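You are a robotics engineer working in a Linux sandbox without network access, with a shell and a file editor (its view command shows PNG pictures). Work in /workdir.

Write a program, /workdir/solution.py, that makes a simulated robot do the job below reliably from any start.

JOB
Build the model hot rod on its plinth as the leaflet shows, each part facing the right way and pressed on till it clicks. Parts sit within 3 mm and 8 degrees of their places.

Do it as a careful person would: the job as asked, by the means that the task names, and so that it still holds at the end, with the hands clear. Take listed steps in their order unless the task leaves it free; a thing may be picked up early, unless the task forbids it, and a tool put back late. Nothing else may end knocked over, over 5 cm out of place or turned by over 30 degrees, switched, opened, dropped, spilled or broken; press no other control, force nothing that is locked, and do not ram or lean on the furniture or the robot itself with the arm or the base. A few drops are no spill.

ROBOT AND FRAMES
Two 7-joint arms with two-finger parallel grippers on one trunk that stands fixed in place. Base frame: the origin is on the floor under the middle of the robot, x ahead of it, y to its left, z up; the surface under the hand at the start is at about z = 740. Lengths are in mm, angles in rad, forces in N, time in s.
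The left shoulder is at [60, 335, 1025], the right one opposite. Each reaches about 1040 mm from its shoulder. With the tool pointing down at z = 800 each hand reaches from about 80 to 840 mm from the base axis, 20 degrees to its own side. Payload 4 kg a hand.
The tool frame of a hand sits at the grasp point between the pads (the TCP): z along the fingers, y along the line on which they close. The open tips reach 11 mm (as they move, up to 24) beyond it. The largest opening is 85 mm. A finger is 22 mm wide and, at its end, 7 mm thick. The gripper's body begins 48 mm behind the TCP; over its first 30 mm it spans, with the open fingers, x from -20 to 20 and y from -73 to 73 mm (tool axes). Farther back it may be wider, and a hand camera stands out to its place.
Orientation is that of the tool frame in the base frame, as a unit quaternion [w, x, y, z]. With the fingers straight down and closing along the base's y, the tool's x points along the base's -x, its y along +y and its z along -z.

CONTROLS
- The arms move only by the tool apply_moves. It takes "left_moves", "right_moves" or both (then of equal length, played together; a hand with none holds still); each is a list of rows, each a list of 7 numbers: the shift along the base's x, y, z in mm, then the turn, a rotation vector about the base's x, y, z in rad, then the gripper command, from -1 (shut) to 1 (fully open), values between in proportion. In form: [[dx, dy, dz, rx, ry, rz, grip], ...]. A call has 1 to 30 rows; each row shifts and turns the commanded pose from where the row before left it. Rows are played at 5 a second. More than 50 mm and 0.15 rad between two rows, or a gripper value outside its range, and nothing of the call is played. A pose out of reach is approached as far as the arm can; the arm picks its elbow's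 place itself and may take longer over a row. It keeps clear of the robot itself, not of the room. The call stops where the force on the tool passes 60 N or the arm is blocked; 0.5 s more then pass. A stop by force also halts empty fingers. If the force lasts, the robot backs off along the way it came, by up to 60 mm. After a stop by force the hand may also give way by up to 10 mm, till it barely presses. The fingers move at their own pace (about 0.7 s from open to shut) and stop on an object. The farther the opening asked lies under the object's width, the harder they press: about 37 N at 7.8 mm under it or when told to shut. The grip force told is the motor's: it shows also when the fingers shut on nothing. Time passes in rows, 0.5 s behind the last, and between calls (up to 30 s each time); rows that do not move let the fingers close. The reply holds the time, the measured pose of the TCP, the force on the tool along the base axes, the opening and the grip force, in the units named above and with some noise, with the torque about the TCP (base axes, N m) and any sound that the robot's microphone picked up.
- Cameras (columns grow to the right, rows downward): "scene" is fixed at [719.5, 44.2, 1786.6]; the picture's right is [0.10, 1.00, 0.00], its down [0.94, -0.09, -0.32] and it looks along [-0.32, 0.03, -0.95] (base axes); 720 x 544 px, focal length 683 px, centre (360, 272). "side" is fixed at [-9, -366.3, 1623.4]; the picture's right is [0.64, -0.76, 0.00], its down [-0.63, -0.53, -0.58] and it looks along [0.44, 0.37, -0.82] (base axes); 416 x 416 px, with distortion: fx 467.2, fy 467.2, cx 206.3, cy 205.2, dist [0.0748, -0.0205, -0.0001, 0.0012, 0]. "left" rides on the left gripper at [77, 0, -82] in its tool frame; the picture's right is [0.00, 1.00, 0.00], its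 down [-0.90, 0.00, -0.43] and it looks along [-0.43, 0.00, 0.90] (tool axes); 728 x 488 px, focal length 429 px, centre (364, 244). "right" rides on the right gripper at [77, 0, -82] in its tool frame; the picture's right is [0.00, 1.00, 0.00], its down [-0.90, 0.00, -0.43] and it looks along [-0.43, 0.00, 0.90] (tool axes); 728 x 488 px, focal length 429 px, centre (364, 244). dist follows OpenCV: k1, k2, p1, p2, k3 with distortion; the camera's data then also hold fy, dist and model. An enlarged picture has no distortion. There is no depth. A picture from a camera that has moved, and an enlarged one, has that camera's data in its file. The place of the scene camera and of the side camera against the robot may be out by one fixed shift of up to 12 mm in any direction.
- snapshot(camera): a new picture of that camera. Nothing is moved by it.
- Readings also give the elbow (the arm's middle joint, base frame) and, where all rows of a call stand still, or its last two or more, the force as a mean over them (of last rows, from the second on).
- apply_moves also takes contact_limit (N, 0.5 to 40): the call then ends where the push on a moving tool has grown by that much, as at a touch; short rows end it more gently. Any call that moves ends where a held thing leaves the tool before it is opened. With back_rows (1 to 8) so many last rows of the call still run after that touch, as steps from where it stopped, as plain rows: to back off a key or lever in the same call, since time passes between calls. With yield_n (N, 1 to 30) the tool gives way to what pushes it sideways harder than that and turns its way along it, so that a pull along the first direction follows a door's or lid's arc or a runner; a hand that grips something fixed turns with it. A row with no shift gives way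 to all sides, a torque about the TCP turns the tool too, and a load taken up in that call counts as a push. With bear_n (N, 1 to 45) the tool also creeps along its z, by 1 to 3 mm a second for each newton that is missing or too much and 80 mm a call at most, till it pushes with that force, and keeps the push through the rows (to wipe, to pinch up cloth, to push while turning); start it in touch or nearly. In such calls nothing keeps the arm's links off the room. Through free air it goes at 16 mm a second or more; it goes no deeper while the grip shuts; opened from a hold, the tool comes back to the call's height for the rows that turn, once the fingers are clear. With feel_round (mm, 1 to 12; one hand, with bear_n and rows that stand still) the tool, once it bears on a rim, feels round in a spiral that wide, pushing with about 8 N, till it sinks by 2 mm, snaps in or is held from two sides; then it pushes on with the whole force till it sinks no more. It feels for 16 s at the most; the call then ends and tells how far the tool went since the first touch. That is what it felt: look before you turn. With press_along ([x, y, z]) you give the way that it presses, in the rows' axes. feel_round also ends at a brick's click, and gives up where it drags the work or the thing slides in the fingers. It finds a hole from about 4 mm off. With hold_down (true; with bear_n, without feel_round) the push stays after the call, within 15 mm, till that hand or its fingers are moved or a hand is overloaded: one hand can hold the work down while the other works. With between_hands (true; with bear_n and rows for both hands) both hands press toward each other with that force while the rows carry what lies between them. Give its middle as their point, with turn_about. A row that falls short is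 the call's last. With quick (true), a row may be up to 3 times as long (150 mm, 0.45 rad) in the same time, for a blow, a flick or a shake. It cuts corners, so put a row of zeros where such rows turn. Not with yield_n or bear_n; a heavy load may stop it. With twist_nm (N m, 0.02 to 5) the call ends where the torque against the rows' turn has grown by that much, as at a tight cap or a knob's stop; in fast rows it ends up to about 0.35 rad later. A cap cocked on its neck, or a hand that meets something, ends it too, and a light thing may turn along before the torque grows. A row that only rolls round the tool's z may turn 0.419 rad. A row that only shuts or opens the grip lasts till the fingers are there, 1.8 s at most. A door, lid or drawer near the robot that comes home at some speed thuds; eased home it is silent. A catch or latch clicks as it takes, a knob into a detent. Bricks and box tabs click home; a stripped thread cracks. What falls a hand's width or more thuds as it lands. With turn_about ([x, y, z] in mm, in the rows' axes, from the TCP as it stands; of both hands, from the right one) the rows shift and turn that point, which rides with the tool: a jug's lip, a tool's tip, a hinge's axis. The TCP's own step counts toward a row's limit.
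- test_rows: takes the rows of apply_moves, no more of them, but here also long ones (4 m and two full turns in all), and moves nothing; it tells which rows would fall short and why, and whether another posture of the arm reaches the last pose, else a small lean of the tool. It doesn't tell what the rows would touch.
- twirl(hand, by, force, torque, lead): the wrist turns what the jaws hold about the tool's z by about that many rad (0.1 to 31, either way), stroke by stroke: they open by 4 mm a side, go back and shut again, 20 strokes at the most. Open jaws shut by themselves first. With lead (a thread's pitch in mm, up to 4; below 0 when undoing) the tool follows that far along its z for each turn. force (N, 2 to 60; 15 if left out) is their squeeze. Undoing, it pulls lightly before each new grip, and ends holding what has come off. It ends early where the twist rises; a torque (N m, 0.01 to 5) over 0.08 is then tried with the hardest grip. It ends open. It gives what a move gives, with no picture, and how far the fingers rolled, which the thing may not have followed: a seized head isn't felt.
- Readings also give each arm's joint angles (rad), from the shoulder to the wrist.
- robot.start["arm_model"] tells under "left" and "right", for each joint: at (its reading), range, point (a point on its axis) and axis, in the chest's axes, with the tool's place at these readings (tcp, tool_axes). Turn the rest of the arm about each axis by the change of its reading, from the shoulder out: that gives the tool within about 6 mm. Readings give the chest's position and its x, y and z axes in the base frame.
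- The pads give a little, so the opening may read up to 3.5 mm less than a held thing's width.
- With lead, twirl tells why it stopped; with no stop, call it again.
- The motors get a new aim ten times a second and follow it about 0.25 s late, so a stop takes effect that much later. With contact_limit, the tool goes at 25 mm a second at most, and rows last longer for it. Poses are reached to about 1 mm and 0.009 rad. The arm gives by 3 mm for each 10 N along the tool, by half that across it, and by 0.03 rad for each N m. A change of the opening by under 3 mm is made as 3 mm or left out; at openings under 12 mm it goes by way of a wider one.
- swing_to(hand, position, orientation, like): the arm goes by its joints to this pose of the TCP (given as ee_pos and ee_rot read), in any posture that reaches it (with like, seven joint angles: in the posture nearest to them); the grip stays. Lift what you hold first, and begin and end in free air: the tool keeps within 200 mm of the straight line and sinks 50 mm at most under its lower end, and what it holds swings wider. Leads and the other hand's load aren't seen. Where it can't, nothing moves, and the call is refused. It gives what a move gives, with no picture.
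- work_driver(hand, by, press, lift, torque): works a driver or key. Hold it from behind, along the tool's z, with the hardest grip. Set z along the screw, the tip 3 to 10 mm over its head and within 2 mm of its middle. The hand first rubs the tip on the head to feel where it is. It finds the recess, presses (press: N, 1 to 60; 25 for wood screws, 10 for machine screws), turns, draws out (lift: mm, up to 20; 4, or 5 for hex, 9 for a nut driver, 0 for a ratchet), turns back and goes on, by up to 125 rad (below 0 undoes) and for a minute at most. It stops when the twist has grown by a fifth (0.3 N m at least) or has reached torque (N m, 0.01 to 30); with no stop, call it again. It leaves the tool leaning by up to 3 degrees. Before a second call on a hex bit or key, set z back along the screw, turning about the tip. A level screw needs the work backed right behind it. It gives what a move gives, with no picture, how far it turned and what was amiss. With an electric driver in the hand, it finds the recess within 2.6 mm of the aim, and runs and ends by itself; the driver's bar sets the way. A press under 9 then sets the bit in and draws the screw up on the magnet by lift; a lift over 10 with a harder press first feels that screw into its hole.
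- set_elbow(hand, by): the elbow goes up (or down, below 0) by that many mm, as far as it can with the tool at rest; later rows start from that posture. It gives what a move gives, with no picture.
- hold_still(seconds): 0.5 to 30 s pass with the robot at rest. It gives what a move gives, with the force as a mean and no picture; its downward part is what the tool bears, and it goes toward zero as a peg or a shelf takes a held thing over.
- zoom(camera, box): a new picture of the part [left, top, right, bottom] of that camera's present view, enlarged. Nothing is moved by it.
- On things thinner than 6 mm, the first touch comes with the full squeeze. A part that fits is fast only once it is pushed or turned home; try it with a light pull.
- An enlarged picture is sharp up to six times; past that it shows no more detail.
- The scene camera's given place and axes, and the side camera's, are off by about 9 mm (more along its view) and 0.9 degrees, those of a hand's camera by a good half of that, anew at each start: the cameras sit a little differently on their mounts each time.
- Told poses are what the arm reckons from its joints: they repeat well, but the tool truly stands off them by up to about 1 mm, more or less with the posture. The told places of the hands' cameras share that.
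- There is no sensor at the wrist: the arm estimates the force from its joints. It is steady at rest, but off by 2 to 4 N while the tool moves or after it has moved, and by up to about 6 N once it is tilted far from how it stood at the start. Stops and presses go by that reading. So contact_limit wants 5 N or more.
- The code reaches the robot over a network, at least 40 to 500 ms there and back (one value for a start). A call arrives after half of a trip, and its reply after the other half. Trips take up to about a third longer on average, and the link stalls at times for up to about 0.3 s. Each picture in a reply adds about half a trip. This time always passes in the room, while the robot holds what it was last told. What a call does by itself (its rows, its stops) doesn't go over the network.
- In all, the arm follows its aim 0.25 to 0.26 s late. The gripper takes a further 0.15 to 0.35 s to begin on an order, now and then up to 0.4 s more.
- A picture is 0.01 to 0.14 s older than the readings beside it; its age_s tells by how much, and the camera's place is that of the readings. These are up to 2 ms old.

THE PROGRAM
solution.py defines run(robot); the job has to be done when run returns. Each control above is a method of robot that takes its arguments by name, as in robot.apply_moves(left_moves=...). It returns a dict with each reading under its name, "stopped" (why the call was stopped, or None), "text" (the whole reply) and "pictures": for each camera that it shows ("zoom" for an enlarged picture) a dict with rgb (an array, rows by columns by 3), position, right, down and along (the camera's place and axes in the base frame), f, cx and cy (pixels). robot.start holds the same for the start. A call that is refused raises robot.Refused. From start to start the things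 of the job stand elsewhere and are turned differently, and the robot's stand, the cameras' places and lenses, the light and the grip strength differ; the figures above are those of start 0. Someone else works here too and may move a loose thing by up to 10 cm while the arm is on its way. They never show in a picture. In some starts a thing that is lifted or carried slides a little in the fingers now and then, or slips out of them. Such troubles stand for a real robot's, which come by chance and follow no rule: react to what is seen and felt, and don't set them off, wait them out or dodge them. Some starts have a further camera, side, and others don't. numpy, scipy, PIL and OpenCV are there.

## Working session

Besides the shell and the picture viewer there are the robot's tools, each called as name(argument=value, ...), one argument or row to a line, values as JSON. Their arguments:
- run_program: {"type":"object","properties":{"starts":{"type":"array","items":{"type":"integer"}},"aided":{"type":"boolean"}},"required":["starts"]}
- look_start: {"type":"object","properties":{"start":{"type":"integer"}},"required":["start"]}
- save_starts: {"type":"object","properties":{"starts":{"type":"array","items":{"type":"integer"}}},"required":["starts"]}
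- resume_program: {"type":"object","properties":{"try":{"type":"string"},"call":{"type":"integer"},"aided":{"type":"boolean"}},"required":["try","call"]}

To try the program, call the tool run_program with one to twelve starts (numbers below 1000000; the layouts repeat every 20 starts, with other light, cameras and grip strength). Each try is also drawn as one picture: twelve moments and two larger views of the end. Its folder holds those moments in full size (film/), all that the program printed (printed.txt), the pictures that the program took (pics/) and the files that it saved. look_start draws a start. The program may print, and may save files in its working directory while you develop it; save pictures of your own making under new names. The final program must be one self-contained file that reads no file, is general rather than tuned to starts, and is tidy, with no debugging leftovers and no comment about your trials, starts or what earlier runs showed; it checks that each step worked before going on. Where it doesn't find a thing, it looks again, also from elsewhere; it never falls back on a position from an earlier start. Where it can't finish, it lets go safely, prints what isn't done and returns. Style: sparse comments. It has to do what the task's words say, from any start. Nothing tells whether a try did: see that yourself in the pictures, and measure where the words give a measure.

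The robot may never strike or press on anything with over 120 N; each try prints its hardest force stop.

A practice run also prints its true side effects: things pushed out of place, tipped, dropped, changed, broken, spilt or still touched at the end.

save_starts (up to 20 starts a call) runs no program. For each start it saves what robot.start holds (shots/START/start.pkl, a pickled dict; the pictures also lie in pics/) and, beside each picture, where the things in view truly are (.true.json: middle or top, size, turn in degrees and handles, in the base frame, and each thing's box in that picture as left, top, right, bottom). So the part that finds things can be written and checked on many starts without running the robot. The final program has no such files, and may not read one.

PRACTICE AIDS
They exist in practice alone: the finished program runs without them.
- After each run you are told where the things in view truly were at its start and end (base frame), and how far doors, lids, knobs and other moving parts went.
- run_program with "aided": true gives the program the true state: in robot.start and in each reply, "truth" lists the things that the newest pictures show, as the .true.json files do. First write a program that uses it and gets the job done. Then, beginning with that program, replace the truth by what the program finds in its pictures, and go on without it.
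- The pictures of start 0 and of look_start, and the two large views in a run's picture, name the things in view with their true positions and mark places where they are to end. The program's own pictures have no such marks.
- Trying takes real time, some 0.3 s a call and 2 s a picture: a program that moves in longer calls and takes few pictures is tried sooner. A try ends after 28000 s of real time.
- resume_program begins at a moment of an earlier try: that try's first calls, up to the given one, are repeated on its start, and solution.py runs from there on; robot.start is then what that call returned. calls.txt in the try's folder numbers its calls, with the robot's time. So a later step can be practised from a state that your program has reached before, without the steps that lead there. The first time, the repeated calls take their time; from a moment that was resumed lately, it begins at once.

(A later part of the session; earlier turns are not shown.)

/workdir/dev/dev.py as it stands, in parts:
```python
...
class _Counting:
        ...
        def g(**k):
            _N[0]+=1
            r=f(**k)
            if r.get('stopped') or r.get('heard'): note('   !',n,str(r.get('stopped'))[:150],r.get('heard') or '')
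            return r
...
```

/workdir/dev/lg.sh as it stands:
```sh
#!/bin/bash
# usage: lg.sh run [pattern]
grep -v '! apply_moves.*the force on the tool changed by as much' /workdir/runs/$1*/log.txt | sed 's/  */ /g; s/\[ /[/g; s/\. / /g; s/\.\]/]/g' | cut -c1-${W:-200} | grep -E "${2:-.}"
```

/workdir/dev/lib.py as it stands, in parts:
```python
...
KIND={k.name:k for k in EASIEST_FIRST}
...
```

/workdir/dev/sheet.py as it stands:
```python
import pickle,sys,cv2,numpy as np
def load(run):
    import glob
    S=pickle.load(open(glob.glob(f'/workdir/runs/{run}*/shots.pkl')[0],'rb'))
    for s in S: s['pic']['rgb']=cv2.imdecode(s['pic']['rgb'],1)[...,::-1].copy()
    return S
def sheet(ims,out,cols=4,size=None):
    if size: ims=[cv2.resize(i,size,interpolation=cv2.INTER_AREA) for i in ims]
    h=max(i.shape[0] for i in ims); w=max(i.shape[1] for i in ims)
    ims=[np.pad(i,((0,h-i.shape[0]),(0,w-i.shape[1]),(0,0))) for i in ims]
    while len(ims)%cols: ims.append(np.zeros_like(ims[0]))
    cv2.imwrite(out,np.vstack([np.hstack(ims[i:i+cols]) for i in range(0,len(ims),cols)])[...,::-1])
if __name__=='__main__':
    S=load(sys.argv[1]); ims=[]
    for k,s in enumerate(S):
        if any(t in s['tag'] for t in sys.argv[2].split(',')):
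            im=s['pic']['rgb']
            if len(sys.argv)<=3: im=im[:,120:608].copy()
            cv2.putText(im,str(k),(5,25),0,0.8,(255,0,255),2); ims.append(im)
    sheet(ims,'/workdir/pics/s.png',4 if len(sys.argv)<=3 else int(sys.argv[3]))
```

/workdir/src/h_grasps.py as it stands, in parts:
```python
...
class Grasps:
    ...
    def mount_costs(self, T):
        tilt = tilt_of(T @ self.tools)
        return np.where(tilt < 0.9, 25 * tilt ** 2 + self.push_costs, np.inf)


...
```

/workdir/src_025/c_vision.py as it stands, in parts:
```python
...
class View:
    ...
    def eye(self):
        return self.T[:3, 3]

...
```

```bash
cd /workdir; cat src/k_work.py src/l_mount.py src/m_run.py; cat dev/dev.py dev/xr.py
```

```text
# ---------------------------------------------------------------- handling the parts

def examine(cell, hand, part):
    """Looks at the part from two places over the coming grasp."""
    hover, views = hand.T, []
    for side in (1, -1):
        hand.move(hand.above([hover @ pose((-15, 40 * side, 0))])[0])
        views.append(hand.look(part.centre, part.kind.shape.radius + 14))
    if not recognise(cell, views, part):
        raise Trouble(f'the {part.kind.name} is not where it was')


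def take(cell, hand, part, place, aside):
    """Picks the part up; gives the way to let it go on the table, or None if it can go onto the car."""
    hand.other.park()
    part.routes, looked = Routes(cell, hand, part, place), None
    for _ in range(4):
        tool, width, release = plan_pick(cell, hand, part, aside)
        if looked is not None and np.less(gap(looked, tool), (25, 0.3)).all():
            break
        hand.travel(hand.access(tool[None], along_tool(tool))[0][0])
        hand.command = 85
        examine(cell, hand, part)
        looked = tool
    else:
        raise Trouble(f'the pictures of the {part.kind.name} disagree')
    near = shifted(tool, 0.7 * along_tool(tool))
    hand.command = min(max(width + SPARE, 15), 85)
    hand.glide(hand.above([shifted(tool, along_tool(tool))])[0])
    hand.glide(near, touch=10)
    hand.move(near)
    hand.glide(tool, touch=8)
    hold = inverse(hand.T) @ part.T
    hand.set_opening(0)
    note('grip', hand.opening, width, cell.reading[hand.name + '_grip_force'], hand.force)
    part.sure = False
    if not max(width - 5.5, 1.5) < hand.opening < width + 3:
        hand.set_opening(min(max(width, hand.opening) + SPARE, 85))
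        raise Trouble(f'the {part.kind.name} is not in the grip')
    part.last_seen, part.T = part.centre, None
    hand.held, hand.hold, hand.width = part, hold, width
    hand.glide(shifted(hand.T, 25 * Z))
    hand.glide(hand.above([hand.T])[0])
    return release


def check_hold(hand):
    """Finds how the part sits in the fingers now, and gives the view that shows it."""
    shape, T, R = hand.held.kind.shape, hand.T @ hand.hold, hand.T[:3, :3]
    if hand.is_empty:
        raise Trouble(f'the {hand.held.kind.name} has slipped out')
    views = [hand.look(apply(T, shape.centre), shape.radius + 10)]
    ray = np.r_[unit(apply(T, shape.centre) - views[0].eye), 0, 0, 0]
    snug, loose = springs((0.8, 0.6, 0.8), (0.03, 0.04, 0.03), R), springs((6, 1, 6), (0.05, 0.3, 0.05), R)
    as_far = 150 * np.outer(ray, ray)
    found = [fit(views, shape, T, (2, 1, 0.6), snug + as_far)]
    found += [fit(views, shape, T, (5, 2, 1, 0.6), stiffness, starts=60) for stiffness in (loose + as_far, loose)]
    supports = [edge_support(views, shape, guess)[0] - doubt for guess, doubt in zip(found, (0, 0.02, 0.1))]
    if max(supports) < 0.45:
        for dx, dz, angle in itertools.product((-6, 0, 6), (-5, 0, 5, 10), np.linspace(-1.6, 1.6, 9)):
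            start = nudged(T, np.r_[R @ (dx, 0, dz), angle * R[:, 1]], apply(hand.T, 10 * Z))
            found.append(fit(views, shape, start, (4, 2, 1), loose, every=2))
            supports.append(edge_support(views, shape, found[-1])[0] - 0.1)
    best = found[np.argmax(supports)]
    note('hold', supports[:3], max(supports), (apply(best, shape.centre) - apply(T, shape.centre)) @ R,
         np.degrees(turn_vector(best[:3, :3] @ T[:3, :3].T)) @ R, show=(views, shape, best))
    if max(supports) < 0.28:
        raise Unclear(f'the {hand.held.kind.name} is not to be made out in the grip')
    hand.hold = inverse(hand.T) @ best
    return views[0]


def let_go(hand, T, width=0.0):
    """Opens the fingers, clear of a thing of that width, and leaves the part at T."""
    part = hand.held
    hand.set_opening(max(hand.opening, hand.width, width) + SPARE - 1)
    hand.held, part.T, part.last_seen = None, T, apply(T, part.kind.shape.centre)
    hand.withdraw()


def choose_spot(cell, hand, release):
    """A spot for the held part, to lie in the way given if its hold allows that, or at last just as it hangs."""
    part, grasps, grip = hand.held, hand.held.kind.grasps, inverse(hand.hold)
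    costs = np.array([floor_cost((T @ grip)[None], hand.width - 1, -0.8)[0] + cost + part.routes.to_go[rest] - 8 * (k == release)
                      for k, (rest, T, cost) in enumerate(grasps.releases)])
    hanging = resting(part.kind.shape, DOWN @ hand.hold[:3, :3])
    hanging[2, 3] += max(tip_reach(hand.width) + 2 - (hanging @ grip)[2, 3], 0)
    ways = [grasps.releases[k][:2] for k in np.argsort(costs)[:np.isfinite(costs).sum()]]
    for rest, T in ways + [(np.argmax([T[2, :3] @ hanging[2, :3] for T in grasps.rests]), hanging)]:
        if spot := find_spot(cell, hand, part, grip, hand.width, rest, T):
            return rest, T, *spot
    raise NoWay(f'no place for the {part.kind.name}')


def put_down(cell, hand, release=None):
    part = hand.held
    for _ in range(3):
        rest, T, spot, posture = choose_spot(cell, hand, release)
        planned = spot @ T @ inverse(hand.hold)
        hand.travel(posture)
        try:
            check_hold(hand)
            part.sure = True
        except Unclear:
            part.sure = False
        tool = spot @ T @ inverse(hand.hold)
        if np.less(gap(tool, planned), (2, 0.06)).all():
            break
    cell.bumps.append(spot[:3, 3])
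    hand.glide(shifted(tool, (6 if part.sure else 30) * Z), touch=10)
    cell.bumps.pop()
    hand.feed(shifted(tool, -2 * Z), -Z, hand.force, 3)
    let_go(hand, spot @ part.kind.grasps.rests[rest], release_width(part, inverse(hand.hold), hand.width, rest, T))
    part.rests.append(rest)


# ---------------------------------------------------------------- putting the parts on

ENTRY = 9.0
AIMS = 1.4 * np.array([(0, 0), (1, 0), (-1, 0), (0, 1), (0, -1), (0, 0), (1, 1), (-1, -1), (1, -1), (-1, 1)])


def seat_pose(cell, hand, place, out=0.0):
    """The tool's pose at which the held part stands so far out from its place."""
    return cell.plinth @ place @ pose(out * Z) @ inverse(hand.hold)


def sight(cell, hand):
    """Takes the hold and the car's pose afresh from where the hand is; tells whether the car is there."""
    return refit_car(cell, [view.behind(hand.load) for view in (check_hold(hand), hand.look(settle=False))])


def bring_over(cell, hand, place):
    """Carries the held part over its place; gives the postures that the arm will need from there."""
    kind = hand.held.kind
    hand.other.park()
    for _ in range(4):
        seat = seat_pose(cell, hand, place)
        high, low, strain = hand.access(seat[None], (kind.depth + ENTRY) * (cell.plinth @ place)[:3, 2])
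        if not np.isfinite(strain[0]):
            raise NoWay(f'the place of the {kind.name} is out of reach')
        hand.travel(high[0])
        if not sight(cell, hand):
            search_for_car(cell, hand)
        elif np.less(gap(seat, seat_pose(cell, hand, place)), (5, 0.1)).all():
            return np.linspace(high[0], low[0], 3)
    raise Trouble('the car does not stay in its place')


def is_on_peg(cell, hand, place):
    """Whether the held part is seen to be well down its peg or axle."""
    try:
        seen = sight(cell, hand)
    except Unclear:
        return False
    off = inverse(cell.plinth @ place) @ hand.T @ hand.hold
    note('on peg?', off[:3, 3], np.degrees(np.arccos(off[2, 2])))
    return seen and np.hypot(*off[:2, 3]) < 2.2 and off[2, 3] < 4 and off[2, 2] > np.cos(0.17)


def wiggle(hand, seat, way, depth):
    """Goes over the end of the peg in small circles, so that the socket finds it."""
    t, u = np.linspace(0, 1, 31)[1:, None], across(way)
    circles = np.cos(6 * np.pi * t) * u + np.sin(6 * np.pi * t) * np.cross(way, u)
    path = seat[:3, 3] - (depth + 1.3 - 4.2 * t) * way + np.minimum(1.8, 22 * np.minimum(t, 1 - t)) * circles
    hand.play([hand.rows(step)[0] for step in np.diff(np.vstack([hand.T[:3, 3], path]), axis=0)])


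def engage(cell, hand, place, aim):
    """Slides the held part onto its peg or axle and presses it as far as the grip allows; tells whether it is on."""
    kind = hand.held.kind
    if not sight(cell, hand):
        raise Trouble('the car is not to be made out')
    seat, way = seat_pose(cell, hand, place), -(cell.plinth @ place)[:3, 2]
    if tightest(seat, hand.width, cell.things())[0] < 0.3:
        raise Trouble(f'the fingers have no room to put the {kind.name} on')
    seat = shifted(seat, frame(way, seat[:3, 1])[:, :2] @ aim)
    for out in (5, 2):
        hand.move(shifted(seat, -(kind.depth + out) * way))
    note('off', aim, hand.T[:3, 3] - seat[:3, 3] + (kind.depth + 2) * way, hand.force, 'tilt', np.degrees(tilt_of(seat)))
    unloaded, clicks = hand.force, cell.clicks
    wiggle(hand, seat, way, kind.depth)
    if hand.feed(seat, way, unloaded, 9) > max(kind.depth - 4, 2.9) and cell.clicks <= clicks:
        note('MISSED', kind.name)
        return False
    press(cell, hand, way, unloaded, 30)
    return cell.clicks > clicks or is_on_peg(cell, hand, place)


def press(cell, hand, way, unloaded, most):
    """Pushes harder step by step till there is a click or the push grows no more, then eases off."""
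    pushes, wanted = [], min(cell.clicks + 1, len(cell.built))
    while len(pushes) < 14 and cell.clicks < wanted:
        hand.shift(2.2 * way, step=0.75)
        pushes.append((unloaded - hand.force) @ way)
        if pushes[-1] > most or (len(pushes) > 3 and pushes[-1] - pushes[-3] < 1.5):
            break
    note('press', np.array(pushes), hand.force, hand.opening)
    hand.shift(-max((unloaded - hand.force) @ way - 4, 0) / STIFFNESS * way, step=2.0)


def touch(hand, tool, way, slack=5.0):
    """Sets the shut fingers lightly against the car; gives the force that the hand read before."""
    hand.glide(shifted(tool, -(slack + 7) * way), touch=10)
    hand.move(shifted(tool, -(slack + 3) * way))
    unloaded = hand.force
    if hand.feed(tool, way, unloaded, 5) > 6:
        raise Trouble(f'something is in the way of the {hand.name} hand')
    return unloaded


def hold_down(cell, worker, tool, postures):
    helper = worker.other
    tool, postures = plan_hold_down(cell, worker, tool, postures)
    helper.set_opening(0)
    helper.travel(postures[0])
    touch(helper, tool, -Z)
    helper.play(helper.rows(np.zeros(3), count=8), bear_n=38, press_along=[0, 0, -1], hold_down=True)
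    if helper.force[2] < 20:
        raise Trouble('the chassis is not held down')


def hands_for(cell, part, place):
    """Both hands, first the one on the side where the part lies; for a wheel, on the side where it goes on."""
    y = apply(cell.plinth @ place, 40 * Z)[1] - cell.plinth[1, 3] if part.kind.round else part.centre[1] - cell.plinth[1, 3] / 2
    return sorted(cell.hands.values(), key=lambda hand: -hand.side * y)


def press_home(cell, hand, kind, place):
    """Presses a part that sits on its peg with the shut fingers: their tips, or for a wheel their sides."""
    crown, way = apply(cell.plinth @ place, kind.crown), -(cell.plinth @ place)[:3, 2]
    if kind.round:
        beside = crown - 11 * way + (tip_reach(0) - 7) * Z
        options = [(2 * side, pose(beside, frame(-Z, side * np.cross(way, Z)))) for side in (1, -1)]
    else:
        options = [(8 * lean ** 2, T) for T, lean in fingertip_poses(cell, crown, (0.2, 0.4))]
    hand.other.park()
    tool, postures = plan_press(hand, options, way, cell.things())
    hand.set_opening(0)
    hand.travel(postures[0])
    if kind.round:
        hold_down(cell, hand, tool, postures)
    press(cell, hand, way, touch(hand, tool, way, kind.depth), 36)
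    hand.withdraw()
    hand.other.withdraw()


def mount(cell, hand, place):
    kind = hand.held.kind
    postures, entry = bring_over(cell, hand, place), kind.depth + ENTRY
    if kind.round:
        hold_down(cell, hand, seat_pose(cell, hand, place), postures)
    hand.glide(hand.above([seat_pose(cell, hand, place, entry)])[0])
    hand.glide(seat_pose(cell, hand, place, entry), touch=10)
    for aim in AIMS:
        if engage(cell, hand, place, aim):
            let_go(hand, cell.plinth @ place)
            hand.other.withdraw()
            return
        out = (inverse(cell.plinth @ place) @ hand.T @ hand.hold)[2, 3]
        hand.shift((entry + 2 - out) * (cell.plinth @ place)[:3, 2], step=4.0)
    raise Trouble(f'the {kind.name} does not go onto its peg')


def sits(cell, hand, part, place):
    """Whether this hand's camera shows the part in its place, or all but pressed into it."""
    kind = part.kind
    if not refit_car(cell, [hand.look().behind([(kind.shape, part.T)])]):
        search_for_car(cell, hand)
    part.T = cell.plinth @ place
    views = [hand.look(part.centre, kind.shape.radius + 15).behind(cell.fixtures())]
    T = fit(views, kind.shape, part.T, (3, 1.5, 0.8), springs(2, 0.1))
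    note('sits', kind.name, cell.has_clicked, judge(views, kind.shape, T)[1], inverse(part.T) @ T, show=(views, kind.shape, T))
    return judge(views, kind.shape, T)[1] > 0.3 and kind.same(T, part.T, 2.5, 0.09)


def rides_peg(cell, part, place):
    """Whether a loose part has its socket over the peg or axle of this place."""
    out = (inverse(cell.plinth @ place) @ part.T)[2, 3]
    return out < part.kind.depth - 1 and part.kind.same(part.T, cell.plinth @ place @ pose(out * Z), 4, 0.2)


def secure(cell, hand, part, place, last_try=False):
    """Sees to it that the part has clicked on and sits in its place, and that none has popped out again."""
    kind = part.kind
    earlier = sorted(LEAFLET[:len(cell.built) - 1], key=lambda step: gap(step[1], place)[0]) * ('pop' in cell.sounds)
    own, in_place = [(kind, place)] * 2, sits(cell, hand, part, place)
    for suspect in earlier + own if cell.sounds[-1:] == ['snap'] else own + earlier:
        if cell.has_clicked:
            break
        part.presses += 1
        for hand in hands_for(cell, Part(suspect[0], cell.plinth @ suspect[1]), suspect[1]):
            with suppress(NoWay):
                press_home(cell, hand, *suspect)
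                in_place = sits(cell, hand, part, place)
                break
    note('MOUNTED', kind.name, cell.has_clicked, in_place, cell.plinth[:2, 3])
    if not (cell.has_clicked or in_place or last_try):
        part.T = None
        raise Trouble(f'the {kind.name} has not clicked on')
    cell.add_to_car(part, place)


# ---------------------------------------------------------------- the job

def take_any(cell, parts, aside=False):
    """Takes one of these parts with either hand; gives the hand and the way to let go, or None."""
    for rank, part in itertools.product((0, 1), parts):
        place = next(place for kind, place in LEAFLET[len(cell.built) - 1:] if kind is part.kind)
        hand = hands_for(cell, part, place)[rank]
        try:
            return hand, take(cell, hand, part, place, aside)
        except NoWay as trouble:
            note('noway', trouble)
    return None


def advance(cell, kind, place):
    """Brings a part of this kind one move nearer to its place; tells whether it is on."""
    for part in cell.parts:
        if part.T is None and not part.given_up:
            search_for(cell, part)
    parts = [part for part in cell.parts if part.kind is kind]
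    if all(part.T is None for part in parts) and not search_for(cell, parts[0]):
        raise Lost(f'the {kind.name} is nowhere to be seen')
    parts = [part for part in parts if part.T is not None]
    for part in parts:
        if rides_peg(cell, part, place):
            hand = hands_for(cell, part, place)[0]
            look_over(hand, part.centre, 60, 220, count=1)
            secure(cell, hand, part, place, last_try=part.presses > 3)
            return True
    if taken := take_any(cell, parts):
        hand, release = taken
        if release is None:
            part = hand.held
            mount(cell, hand, place)
            secure(cell, hand, part, place)
            return True
    else:
        others = [part for part in cell.parts if part.T is not None and part is not parts[0]]
        others.sort(key=lambda part: np.linalg.norm(part.centre - parts[0].centre) - part.kind.shape.radius)
        taken = take_any(cell, others[:3], aside=True)
        if not taken:
            raise Hemmed(f'no way to take the {kind.name}')
    put_down(cell, *taken)
    return False


def recover(cell):
    """Brings both hands back into free air, and puts down what they still hold."""
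    cell.call('hold_still', seconds=1.0)
    for hand in sorted(cell.hands.values(), key=lambda hand: not hand.held):
        if hand.held and hand.is_empty:
            hand.held.last_seen, hand.held = hand.T[:3, 3], None
        hand.withdraw()
    for hand in cell.hands.values():
        if hand.held:
            hand.other.park()
            put_down(cell, hand)


def build(cell, kind, place):
    upset = False
    for _ in range(16):
        try:
            if upset:
                recover(cell)
                upset = False
            if advance(cell, kind, place):
                return
        except Lost:
            raise
        except (Trouble, cell.robot.Refused) as trouble:
            note('TROUBLE', trouble)
            upset = True
    raise Trouble(f'the {kind.name} could not be put on')


def leave(cell):
    """Lets go of what is still held, and takes both hands out of the way."""
    with suppress(Trouble, cell.robot.Refused):
        recover(cell)
    for hand in cell.hands.values():
        with suppress(Trouble, cell.robot.Refused):
            if hand.held:
                hand.shift((TABLE - hand.T[2, 3]) * Z, step=5.0, contact_limit=6)
                let_go(hand, hand.T @ hand.hold)
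            hand.park()


def run(robot):
    cell = Cell(robot)
    try:
        survey(cell)
        for kind, place in LEAFLET:
            build(cell, kind, place)
        print('The hot rod is built.')
    except (Trouble, robot.Refused) as trouble:
        print(f'Not done, because {trouble}. Still to go on:', ', '.join(part.kind.name for part in cell.parts))
    leave(cell)


import pickle as _pk, time as _time, os as _os
_REC=[]; _IMS=[]; _T0=_time.time(); _CELL=[None]; _N=[0]
def _fmt(x):
    if isinstance(x,np.ndarray) and x.shape==(4,4): return str(x[:3,3].round(1))+str(np.degrees(turn_vector(x[:3,:3])).round(0))
    if isinstance(x,np.ndarray): return str(x.round(2) if x.size and abs(x).max()<3 else x.round(1))
    if isinstance(x,(list,tuple)): return '('+' '.join(map(_fmt,x))+')'
    if isinstance(x,(float,np.floating)): return '%.2f'%x
    return str(x)
def note(*a,show=None):
    c=_CELL[0]; line=' '.join(map(_fmt,a))
    with open('log.txt','a') as f: f.write('%d t%.0f r%.0f v%d '%(_N[0],c.reading['time_s'] if c else 0,_time.time()-_T0,len(_REC))+line+'\n')
    if show is not None:
        with open('fits.pkl','ab') as f: _pk.dump((a[0],[v.number for v in show[0]],next((k.name for k in EASIEST_FIRST if k.shape is show[1]),'car'),show[2],line),f)
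_look=Hand.look
def _rec_look(self,*a,**k):
    v=_look(self,*a,**k); R=v.told[:3,:3]; c=self.cell
    r=dict(tag='',hand=self.name,tool=v.tool,opening=self.opening,corr=self.correction.copy(),time=c.reading['time_s'],wood=self.wood,other=(self.other.T,self.other.opening),
        held=(self.held.kind.name if self.held else None,self.hold),plinth=c.plinth,built=len(c.built),
        pic=dict(rgb=cv2.imencode('.jpg',v.rgb[...,::-1],[1,95])[1],position=v.told[:3,3],right=R[:,0],down=R[:,1],along=R[:,2],f=v.f,cx=v.middle[0]+.5,cy=v.middle[1]+.5))
    with open('views.pkl','ab') as f: _pk.dump(r,f)
    v.number=len(_REC); _REC.append(0)
    return v
Hand.look=_rec_look
class _Counting:
    def __init__(s,r,start=None): s._r=r; s.start=start or r.start; s.Refused=r.Refused
    def __getattr__(s,n):
        f=getattr(s._r,n)
        def g(**k):
            _N[0]+=1
            r=f(**k)
            if r.get('stopped') or r.get('heard'): note('   !',n,str(r.get('stopped'))[:150],r.get('heard') or '')
            return r
        return g
def _state(c):
    st={k:v for k,v in c.robot.start.items() if k!='pictures'}
    st['pictures']={h:dict(c.robot.start['pictures'][h],rgb=np.zeros_like(c.robot.start['pictures'][h]['rgb'])) for h in HANDS}
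    return dict(start=st,n=_N[0],plinth=c.plinth,stand=c.stand,mats=c.mats,boards=[(s is MAT,T) for s,T in c.boards],built=len(c.built),
        parts=[(EASIEST_FIRST.index(p.kind),p.T,p.last_seen,p.sure) for p in c.parts],
        hands={n:(h.correction,h.wood,h.command,c.parts.index(h.held) if h.held else None,h.hold,getattr(h,'width',0)) for n,h in c.hands.items()},reading={k:v for k,v in c.reading.items() if k!='pictures'})
def checkpoint(c,name):
    _pk.dump(_state(c),open(f'state_{name}.pkl','wb')); note('== checkpoint',name)
def restore(robot,path):
    S=_pk.load(open(path,'rb')); now=robot.start
    c=Cell(_Counting(robot,S['start'])); c.reading=now or S['reading']; _N[0]=S['n']; _CELL[0]=c
    c.plinth,c.stand,c.mats=S['plinth'],S['stand'],S['mats']; c.boards=[(MAT if m else RACK,T) for m,T in S['boards']]
    c.built+=[(k.shape,T) for k,T in LEAFLET[:S['built']-1]]; c.car=Assembly(c.built); c.parts=[]; c.clicks=S['built']-1
    for k,T,seen,sure in S['parts']:
        p=Part(EASIEST_FIRST[k]); p.T,p.last_seen,p.sure=T,seen,sure; c.parts.append(p)
    for n,(corr,wood,cmd,held,hold,w) in S['hands'].items():
        h=c.hands[n]; h.correction,h.wood,h.command,h.hold,h.width=corr,wood,cmd,hold,w; h.held=None if held is None else c.parts[held]
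    return c
def fresh(robot):
    c=_CELL[0]=Cell(_Counting(robot)); return c

_travel=Hand.travel
def _tr(self,goal):
    if self.held:
        q=self.q; P=[]
        for g in self.route(goal): P.append(self.arm.forward(np.linspace(q,g,9))[0][:,:3,3]); q=g
        P=np.vstack(P); note('carry',len(P)//9,(P.min(0)-self.cell.plinth[:3,3]).round(),(P.max(0)-self.cell.plinth[:3,3]).round())
    _travel(self,goal)
Hand.travel=_tr

FROM=None
_run,_survey,_build,_Cell=run,survey,build,Cell
def survey(c):
    if not FROM: _survey(c); checkpoint(c,'m0'); print('unseen',[p.kind.name for p in c.parts if p.T is None])
def build(c,kind,place):
    n=next(i for i,s in enumerate(LEAFLET) if s[1] is place)
    if n>=len(c.built)-1: _build(c,kind,place); checkpoint(c,'m%d'%(n+1))
def run(robot):
    global Cell
    c=restore(robot,FROM) if FROM else fresh(robot)
    Cell=lambda r:c
    _run(robot)
```

```bash
cd /workdir; ls runs | tail -12; for s in 0 2 4 5 6 7 8 9; do echo "== $s"; dev/sum.sh 026_start$s; done; cat dev/sum.sh dev/seg.sh dev/sf.py
```

```text
025_start1
025_start2
025_start3
025_start4
026_start0
026_start2
026_start4
026_start5
026_start6
026_start7
026_start8
026_start9
== 0
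603 m6 exhaust GG<exhaust is not in the grip><exhaust is not where it was>FGmmp
== 2
1126 m15 seat GGmmmmp
1389 m17 tank Gmmmmmpp<fingers have no room to put the ta>Gp
== 4
265 m1 narrow G<right arm was stopped: stopped (ri>FGGp
635 m6 exhaust GG<left arm was stopped: stopped (lef>FnGmp
END nnGnnGnnGnnGnnGnnGnnGnnGnnGnnGnnGnnG<tank is not in the grip>nn<tank is not where it was>FnnGnnGnnG
== 5
267 m2 narrow nG<no clear way for the right arm>Gp
404 m3 wide G!thud<left arm was stopped: stopped (lef>FGGp
961 m10 headlamp GGGGGGmmp
1083 m11 radiator G!thud<left: (left hand): the held thing >FGGp
1738 m17 tank GGmmmmmmmmmm<tank does not go onto its peg>Gmmmmmp
== 6
670 m6 exhaust GGGppp(False False)<exhaust has not clicked on>FGGGp
874 m9 air Gmmmmp
1263 m10 headlamp GGGGGGGGGGG<headlamp bar is not where it was>FGpp
END Gmmmp<car is not to be made out>!thud<roll bar has slipped out>FGR<car is not to be seen>RGR<car is not to be seen>!thud<right arm was stopped: stopped (ri>Fnn<no way to take the roll bar>nn<no way to take the roll bar>nn<no way to take the roll bar>nn<no way to take the roll bar>nn<no way to take the roll bar>nn<no way to take the roll bar>nn<no way to take the roll bar>nn<no way to take the roll bar>nn<no way to take the roll bar>nn<no way to take the roll bar>nn<no way to take the roll bar>
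== 7
511 m6 exhaust GGmmmp
634 m7 exhaust G<left arm was stopped: stopped (lef>FGGp
END GRppp<something is in the way of the rig><something is in the way of the rig><something is in the way of the rig><something is in the way of the rig><something is in the way of the rig><something is in the way of the rig><something is in the way of the rig><something is in the way of the rig><something is in the way of the rig><something is in the way of the rig><something is in the way of the rig><something is in the way of the rig><something is in the way of the rig><something is in the way of the rig><something is in the way of the rig><something is in the way of the rig>
== 8
501 m6 exhaust GRGmmp
997 m9 air GGppmppp<something is in the way of the lef><something is in the way of the lef><something is in the way of the lef><something is in the way of the lef><something is in the way of the lef><something is in the way of the lef><something is in the way of the lef><something is in the way of the lef><something is in the way of the lef>pp(False False)
1363 m10 headlamp GGGGGGGGGGGGp
== 9
495 m6 exhaust Gmmmmp
841 m9 air GRnGGp<fingers have no room to put the ai>!thud<right arm was stopped: stopped (ri>FGp
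956 m10 headlamp GGGmmp
END G!thud<right arm was stopped: stopped (ri>FGmmmmmmmp<fingers have no room to put the st><right: (right hand): the force on ><right: (right hand): the force on ><right: (right hand): the force on ><right: (right hand): the force on ><right: (right hand): the force on ><right: (right hand): the force on ><right: (right hand): the force on ><right: (right hand): the force on ><right: (right hand): the force on ><right: (right hand): the force on ><right: (right hand): the force on ><no place for the steering column><no place for the steering column><no place for the steering column>
#!/bin/bash
# usage: sum.sh run  - one line for each part
W=400 dev/lg.sh $1 | python3 -c "
import sys,re
out=[];t0=0
for l in sys.stdin:
    f=l.split(None,4); m=f[4].strip() if len(f)>4 else ''
    if m.startswith('plan '): last=m
    if m.startswith('grip'): out.append('G')
    elif m.startswith('MISSED'): out.append('m')
    elif m.startswith('press ['): out.append('p')
    elif m.startswith('TROUBLE'): out.append('<'+re.sub(r'^the | hand did not get through|stopped in row \d+ ','',m[8:])[:${TW:-34}]+'>')
    elif m.startswith('refused'): out.append('R')
    elif m.startswith('noway'): out.append('n')
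    elif m.startswith('found') and t0: out.append('F')
    elif m.startswith('!') and ('pop' in m or 'thud' in m): out.append('!'+m.split()[-1])
    elif m.startswith('MOUNTED'): name=m; out.append('' if 'True True' in m else '('+' '.join(re.findall('True|False',m))+')')
    elif m.startswith('== checkpoint'):
        if t0 and (len(''.join(out))>${MIN:-5}): print(f[0],m.split()[-1],name.split()[1],''.join(out))
        out=[];t0=1
if out: print('END',''.join(out))
"
#!/bin/bash
# usage: seg.sh run from_checkpoint [exclude regex] ; N lines
W=${W:-170} dev/lg.sh $1 | awk -v a="checkpoint $2\$" '$0~a{p=1;next} /== checkpoint/{p=0} p' | grep -vE "${3:-zzzz}" | cut -d' ' -f1,4- | sed -n "${N:-1,40}p"
# show fits: sf.py run regex [size] [cols] [from] [to]
import sys,re; sys.path.insert(0,'/workdir/dev')
from lib import *
get,R,F=views_of(sys.argv[1]); size=int(sys.argv[3]) if len(sys.argv)>3 else 320; cols=int(sys.argv[4]) if len(sys.argv)>4 else 4
a=int(sys.argv[5]) if len(sys.argv)>5 else 0; b=int(sys.argv[6]) if len(sys.argv)>6 else 9999
ims=[]
for tag,ks,name,T,line in F:
    if re.search(sys.argv[2],line+' '+name):
        for k in ks:
            if a<=k<=b:
                v=get(k); sh=KIND[name].shape if name!='car' else car_of(v.rec['built'])
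                if name=='car': ims.append(cv2.resize(overlay(v,[(sh,T)],label=f'{k} car'),(size*3//2,size))[:,size//4:size//4+size])
                else: ims.append(overlay(v,[(sh,T)],float(os.environ.get('CROP',1.4)),size,f'{k} {tag} {name}'))
print(len(ims)); grid_of(ims[:40],cols,'/workdir/pics/sf.png')
```

```bash
cd /workdir; N=1,60 W=170 dev/seg.sh 026_start8 m9 'carry|car '
```

```text
997 v164 plan headlamp bar left 30.06 up [0.97 0.17 0.16] tilt 51.18 w 21.40 room 9.79 [0.26 0 0.97]
1005 v166 examine headlamp bar 0.71 (0.55 0.01) (149 64 54 43 38 32 25)
1005 v166 plan headlamp bar left 30.15 up [0.97 0.18 0.15] tilt 51.75 w 21.40 room 6.38 [0.26 0 0.97]
1010 v166 grip 22.00 21.40 41.70 [1.7 -1.3 0.6]
1017 v167 hold (0.40 0.48 0.41) 0.48 [0.79 0.09 0.49] [0.07 1.34 -0.16]
1020 v167 fed 4.03 [0.2 0.1 4 ] [-0.3 -1.4 3 ]
1023 v167 plan headlamp bar left 10.84 up [0 0 1] tilt 22.50 w 11.40 room 12.00 None
1031 v169 examine headlamp bar 0.62 (16.82 1.57) (169 161 104 84 73 73 71 69 -4 -19)
1031 v169 plan headlamp bar left 44.64 up [1 0 0] tilt 0.09 w 11.50 room 12.00 [1 0 0]
1039 v171 examine headlamp bar 0.60 (0.21 0.00) (165 156 154 154 148 74 73 60 58)
1039 v171 plan headlamp bar left 44.54 up [1 0 0] tilt 0.05 w 11.50 room 12.00 [1 0 0]
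1044 v171 grip 12.00 11.50 41.90 [2 -0.2 -0.9]
1050 v172 hold (0.56 0.56 0.48) 0.56 [-0.16 -0.2 -0.11] [-0 0.08 -0.12]
1053 v172 fed 2.84 [-0.04 -0.16 2.84] [0 -0.4 4.2]
1056 v172 plan headlamp bar left 36.89 up [1 0 0] tilt 60.00 w 21.40 room 12.00 [0.26 0 0.97]
1065 v174 examine headlamp bar 0.67 (0.85 0.00) (184 184 175 175 123 120 101 95)
1065 v174 plan headlamp bar left 36.29 up [1 0 -0] tilt 60.00 w 21.40 room 12.00 [0.26 0 0.97]
1070 v174 grip 22.00 21.40 42.20 [0.9 -2.1 -0.1]
1076 v175 hold (0.21 0.59 0.52) 0.59 [-0.76 -0.05 -0.73] [0.03 -2.47 -0.05]
1079 v175 fed 2.24 [0.21 0.23 2.24] [0 -0.6 1.6]
1082 v175 plan headlamp bar left 10.82 up [0 0 1] tilt 22.50 w 11.40 room 12.00 None
1090 v177 examine headlamp bar 0.68 (20.56 1.57) (170 159 139 131 124 103 103 -2 -7 -13)
1090 v177 plan headlamp bar left 56.64 up [1 0 0] tilt 0.03 w 11.50 room 12.00 [1 0 0]
1098 v179 examine headlamp bar 0.67 (0.23 0.00) (186 167 167 166 166 166 98 95)
1098 v179 plan headlamp bar left 56.55 up [1 -0 0] tilt 0.04 w 11.50 room 12.00 [1 0 0]
1103 v179 grip 12.00 11.50 41.80 [1.7 -0.8 -1.1]
1109 v180 hold (0.64 0.61 0.54) 0.64 [0.09 0.05 0.08] [0.05 -0.06 -0.11]
1112 v180 fed 2.48 [0.08 0.26 2.48] [-0.7 -1.2 3 ]
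1115 v180 plan headlamp bar left 42.59 up [1 0 0] tilt 60.00 w 21.40 room 12.00 [0.26 0 0.97]
1123 v182 examine headlamp bar 0.72 (0.64 0.00) (199 198 189 189 135 109 94 84 81)
1123 v182 plan headlamp bar left 42.20 up [1 0 -0] tilt 60.02 w 21.40 room 12.00 [0.26 0 0.97]
1128 v182 grip 22.00 21.40 41.70 [1.3 -0.1 -1.8]
1134 v183 hold (0.37 0.64 0.56) 0.64 [-0.38 -0.09 -0.37] [0.06 -2.4 -0.08]
1137 v183 fed 2.34 [-0.09 0.16 2.34] [-0.2 -2.2 1.9]
1140 v183 plan headlamp bar left 10.82 up [0 0 1] tilt 22.50 w 11.40 room 12.00 None
1148 v185 examine headlamp bar 0.65 (27.12 1.57) (170 154 141 136 121 116 87 -24 -25 -28)
1148 v185 plan headlamp bar left 68.65 up [1 -0 -0] tilt 0.03 w 11.50 room 12.00 [1 0 0]
1156 v187 examine headlamp bar 0.67 (0.46 0.00) (185 185 167 166 166 126 113 79 73 68)
1156 v187 plan headlamp bar left 68.56 up [1 -0 0] tilt 0.04 w 11.50 room 12.00 [1 0 0]
1161 v187 grip 12.00 11.50 42.20 [1.8 0.4 -1.4]
1167 v188 hold (0.61 0.60 0.50) 0.61 [0.08 0.04 0.06] [0.05 -0.12 -0.03]
1170 v188 fed 2.15 [-0.2 -0.1 2.15] [0.4 -1.3 2.9]
1173 v188 plan headlamp bar left 48.59 up [1 0 0] tilt 60.00 w 21.40 room 12.00 [0.26 0 0.97]
1183 v190 examine headlamp bar 0.72 (0.41 0.00) (197 184 184 129 103 102 89 84)
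1183 v190 plan headlamp bar left 48.20 up [1 0 -0] tilt 60.02 w 21.40 room 12.00 [0.26 0 0.97]
1188 v190 grip 22.00 21.40 41.10 [0.4 -2.9 -0.3]
1194 v191 hold (0.27 0.59 0.51) 0.59 [-0.51 -0.01 -0.48] [-0.03 -2.63 -0 ]
1197 v191 fed 2.57 [-0.19 0.35 2.57] [0.3 -0.7 2.5]
1200 v191 plan headlamp bar left 10.82 up [0 0 1] tilt 22.50 w 11.40 room 12.00 None
1208 v193 examine headlamp bar 0.69 (15.55 1.57) (174 154 153 139 110 94 89 88 1 -5 -10)
1208 v193 plan headlamp bar left 80.62 up [1 -0 0] tilt 0.01 w 11.50 room 12.00 [1 0 0]
1216 v195 examine headlamp bar 0.66 (0.22 0.00) (182 164 164 164 129 124 124 111)
1216 v195 plan headlamp bar left 80.54 up [1 -0 0] tilt 0.08 w 11.50 room 12.00 [1 0 0]
1221 v195 grip 12.00 11.50 41.70 [0.9 -1.4 0.4]
1227 v196 hold (0.59 0.59 0.53) 0.59 [-0.12 0.04 -0.09] [0.03 0.12 -0.15]
1230 v196 fed 2.08 [-0.27 -0.5 2.08] [1.1 -0.6 4.2]
1233 v196 plan headlamp bar left 54.59 up [1 0 0] tilt 60.00 w 21.40 room 12.00 [0.26 0 0.97]
1243 v198 examine headlamp bar 0.74 (0.54 0.01) (203 203 203 186 186 186 133 102 97 82)
1243 v198 plan headlamp bar left 54.21 up [1 -0 -0] tilt 60.03 w 21.40 room 12.00 [0.26 0 0.97]
1248 v198 grip 22.00 21.40 41.80 [2.8 -1 0 ]
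```

```bash
cd /workdir; cat dev/lib.py | head -70; cat > /tmp/t5.py <<'E'
import sys; sys.path.insert(0,'/workdir/dev')
from lib import *
k=KIND[sys.argv[1]]; g=k.grasps
print([(u.round(2),round(t,2)) for u,t in k.faces])
for i,T in enumerate(g.rests):
  for j,(r,U,c) in enumerate(g.releases):
    if r==i: continue
    tot=g.taking[i]+g.leaving[j]
    if np.isfinite(tot.min()):
        n=tot.argmin(); print('from',T[2,:3].round(2),'to',U[2,:3].round(2),'cost %.1f'%tot[n],'w %.1f'%g.widths[n],'z',g.tools[n][:3,2].round(2),'p',g.tools[n][:3,3].round(1),'gc %.1f push %.1f'%(g.costs[n],g.push_costs[n]))
m=g.mount_costs(np.eye(4))
for i,T in enumerate(g.rests):
    tot=g.taking[i]+m; n=tot.argmin(); print('mount from',T[2,:3].round(2),'%.1f'%tot[n],'w %.1f'%g.widths[n],'z',g.tools[n][:3,2].round(2),'p',g.tools[n][:3,3].round(1),'gc %.1f push %.1f'%(g.costs[n],g.push_costs[n]))
E
python3 /tmp/t5.py 'headlamp bar'
```

```text
import sys,glob,pickle,os,time,json
sys.path.insert(0,'/workdir/dev')
from sheet import load,sheet
for _f in sorted(glob.glob('/workdir/src/*.py')): exec(compile(open(_f).read(),_f,'exec'))
def note(*a,show=None): print(*[round(x,2) if isinstance(x,float) else x for x in a])
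np.set_printoptions(precision=2,suppress=True,linewidth=200)
def overlay(view,items,crop=None,size=None,label='',flip=False):
    im=(255*(view.rgb/255.)**0.8).astype('u1')
    pts=[]
    for shape,T in items:
        k=visible_edges(view,shape,T); P=apply(T,shape.edge_points[k]); t=shape.tangents[k]@T[:3,:3].T*shape.lengths[k,None]*0.3
        pts.append((view.project(P-t)[0],view.project(P+t)[0]))
    s=1; o=np.zeros(2)
    if crop is not None:
        uv=view.project(np.vstack([apply(T,sh.corners) for sh,T in items]))[0]; c=(uv.min(0)+uv.max(0))/2; r=(uv.max(0)-uv.min(0)).max()/2*crop
        s=size/2/r; o=c-r
        im=cv2.warpAffine(im,np.array([[s,0,-o[0]*s],[0,s,-o[1]*s]]),(size,size),flags=cv2.INTER_LINEAR)
    for A,B in pts:
        for a,b in zip((A-o)*s*16,(B-o)*s*16): cv2.line(im,tuple(a.astype(int).tolist()),tuple(b.astype(int).tolist()),(0,255,60),1,cv2.LINE_AA,4)
    if flip: im=im[::-1,::-1].copy()
    cv2.putText(im,label,(4,16),0,0.5,(255,0,255),1,cv2.LINE_AA)
    return im
def yawpose(p,deg): return pose(p,turn(Z*np.radians(deg)))
class H_:
    def __init__(s,name): s.name=name; s.correction=np.eye(4); s.wood=np.array([127.,100,76])
def loadv(run,tags=None):
    S=load(run); hands={h:H_(h) for h in HANDS}; out=[]
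    for k,s in enumerate(S):
        if tags and not any(s['tag'].startswith(t) for t in tags): continue
        im=s['pic']['rgb']
        if im.shape[1]>800: s['pic']['rgb']=stitched([[im[:488,:728],im[:488,728:]],[im[488:,:728],im[488:,728:]]])
        v=View(s['pic'],s['corr']); v.hand=hands[s['hand']]; v.tool=s['tool']; v.tag=s['tag']; v.number=k; v.rec=s
        v.blockers=[(fingers(round(s['opening'])),s['tool'])]; out.append(v)
    return out,hands
def pp(T): return str(T[:3,3].round(1))+str(np.degrees(turn_vector(T[:3,:3])).round(2))
def ortho(v,T,O,U,V,ur,vr,k=8,grid=5,label=''):
    u=np.arange(ur[0],ur[1],1/k); w=np.arange(vr[1],vr[0],-1/k)
    P=np.array(O,float)+u[None,:,None]*np.array(U,float)+w[:,None,None]*np.array(V,float)
    im=sample(v.rgb,v.project(apply(T,P))[0]); im=(255*(im/255.)**0.8).astype('u1'); g=im.copy()
    for a in np.arange(np.ceil(ur[0]/grid)*grid,ur[1],grid):
        x=int(round((a-ur[0])*k)); cv2.line(g,(x,0),(x,9999),(0,255,255),1)
    for a in np.arange(np.ceil(vr[0]/grid)*grid,vr[1],grid):
        y=int(round((vr[1]-a)*k)); cv2.line(g,(0,y),(9999,y),(0,255,255),1)
    im=cv2.addWeighted(im,0.7,g,0.3,0)
    for a in np.arange(np.ceil(ur[0]/grid/2)*grid*2,ur[1],grid*2): cv2.putText(im,f'{a:.0f}',(int((a-ur[0])*k)-8,12),0,0.4,(255,255,0),1)
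    for a in np.arange(np.ceil(vr[0]/grid/2)*grid*2,vr[1],grid*2): cv2.putText(im,f'{a:.0f}',(0,int((vr[1]-a)*k)+4),0,0.4,(255,255,0),1)
    cv2.putText(im,label,(30,im.shape[0]-6),0,0.5,(255,0,255),1)
    return im
class Cc: pass
def scene(st):
    """calibrated mat views of a start, by side, and the layout"""
    f=f'/workdir/dev/scene{st}.pkl'
    run={6:'010',0:'010'}.get(st,RUNS.get(st,'011'))+f'_start{st}'
    V,H=loadv(run)
    if not os.path.exists(f):
        views=V[:6]; c=Cc()
        g=sweep(views, CHASSIS, (480, 40), (240, 330), np.arange(0, 360, 4), 4); T=best_of((rough_support(views,CHASSIS,T),T) for T in g)[1]
        g=sweep(views, STAND, T[:2, 3] + (190, 0), (130, 200), np.arange(-24, 25, 3), 4); S=best_of((rough_support(views,STAND,T),T) for T in g)[1]
        c.plinth=calibrate([v for v in V[6:] if v.tag!='mat' and v.size[0]>800],T)[0]
        for v in V: v.T=v.told@v.hand.correction
        c.stand=best_fit(views,STAND,[S])[1]; c.boards=[]
        for side in (1,-1):
            M=find_board(c,views,MAT,c.plinth[:2,3]+(20,290*side),(130,150),np.arange(-9,10,3))
            vs=[v for v in V if v.tag=='mat' and (v.hand.name=='left')==(side>0)]
            if edge_support(vs,MAT,M)[1]>1000: M=best_fit(vs,MAT,[M])[1]
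            c.boards.append((MAT,M))
            c.boards.append((RACK,find_board(c,vs+views,RACK,M[:2,3]+(-175,0),(60,130),np.arange(-36,37,4))))
        pickle.dump(dict(plinth=c.plinth,stand=c.stand,boards=[T for _,T in c.boards],corr={h:H[h].correction for h in H}),open(f,'wb'))
    L=pickle.load(open(f,'rb')); c=Cc(); c.plinth,c.stand=L['plinth'],L['stand']; c.boards=list(zip((MAT,RACK,MAT,RACK),L['boards'])); c.parts=[]
    for v in V: v.T=v.told@L['corr'][v.hand.name]
[(array([-1., -0., -0.]), np.float64(0.25)), (array([1., 0., 0.]), np.float64(0.29)), (array([0., 0., 1.]), np.float64(0.49))]
from [-1. -0. -0.] to [0. 0. 1.] cost 11.6 w 57.7 z [ 0.5   0.   -0.87] p [-17.4  -0.   25. ] gc 4.4 push 5.9
from [-1. -0. -0.] to [0.   0.26 0.97] cost 17.6 w 57.7 z [ 0.92  0.   -0.38] p [-16.9  -0.   26.5] gc 5.4 push 5.9
from [-1. -0. -0.] to [ 0.   -0.26  0.97] cost 17.6 w 57.7 z [ 0.92  0.   -0.38] p [-16.9  -0.   26.5] gc 5.4 push 5.9
from [-1. -0. -0.] to [-0.26  0.    0.97] cost 12.9 w 57.7 z [ 0.61  0.   -0.79] p [-17.7  -0.   23.3] gc 4.3 push 5.9
from [-1. -0. -0.] to [0.26 0.   0.97] cost 15.5 w 57.7 z [ 0.5   0.   -0.87] p [-16.6  -0.   27. ] gc 5.3 push 5.9
from [1. 0. 0.] to [0.26 0.   0.97] cost 15.8 w 21.4 z [-0.5   0.   -0.87] p [24.1 -0.  20.7] gc 6.3 push 5.5
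from [0. 0. 1.] to [-1. -0. -0.] cost 12.0 w 57.7 z [ 0.5   0.   -0.87] p [-17.4  -0.   25. ] gc 4.4 push 5.9
from [0. 0. 1.] to [-0.99  0.   -0.14] cost 15.3 w 57.7 z [ 0.61  0.   -0.79] p [-18.6  -0.   24.4] gc 5.0 push 5.9
from [0. 0. 1.] to [-0.99  0.    0.14] cost 13.4 w 57.7 z [ 0.38  0.   -0.92] p [-14.7  -0.   26.1] gc 4.0 push 5.9
from [0. 0. 1.] to [-0.99  0.14  0.  ] cost 14.8 w 57.7 z [ 0.38  0.   -0.92] p [-16.9  -0.   26.7] gc 4.7 push 5.9
from [0. 0. 1.] to [-0.99 -0.14  0.  ] cost 14.8 w 57.7 z [ 0.38  0.   -0.92] p [-16.9  -0.   26.7] gc 4.7 push 5.9
from [0. 0. 1.] to [0.99 0.   0.16] cost 15.6 w 57.5 z [-0.38  0.   -0.92] p [10.8 -0.  27. ] gc 5.0 push 5.3
from [0. 0. 1.] to [ 0.99  0.   -0.16] cost 18.2 w 57.5 z [-0.61  0.   -0.79] p [14.7 -0.  24.1] gc 6.4 push 6.9
mount from [-1. -0. -0.] 17.1 w 57.7 z [ 0.38  0.   -0.92] p [-16.9  -0.   26.7] gc 4.7 push 5.9
mount from [1. 0. 0.] 15.5 w 21.4 z [-0.5   0.   -0.87] p [21.4 -0.  16. ] gc 4.9 push 2.3
mount from [0. 0. 1.] 3.8 w 11.4 z [ 0. -0. -1.] p [ -0.  -14.4  28.3] gc 2.5 push 0.8
```

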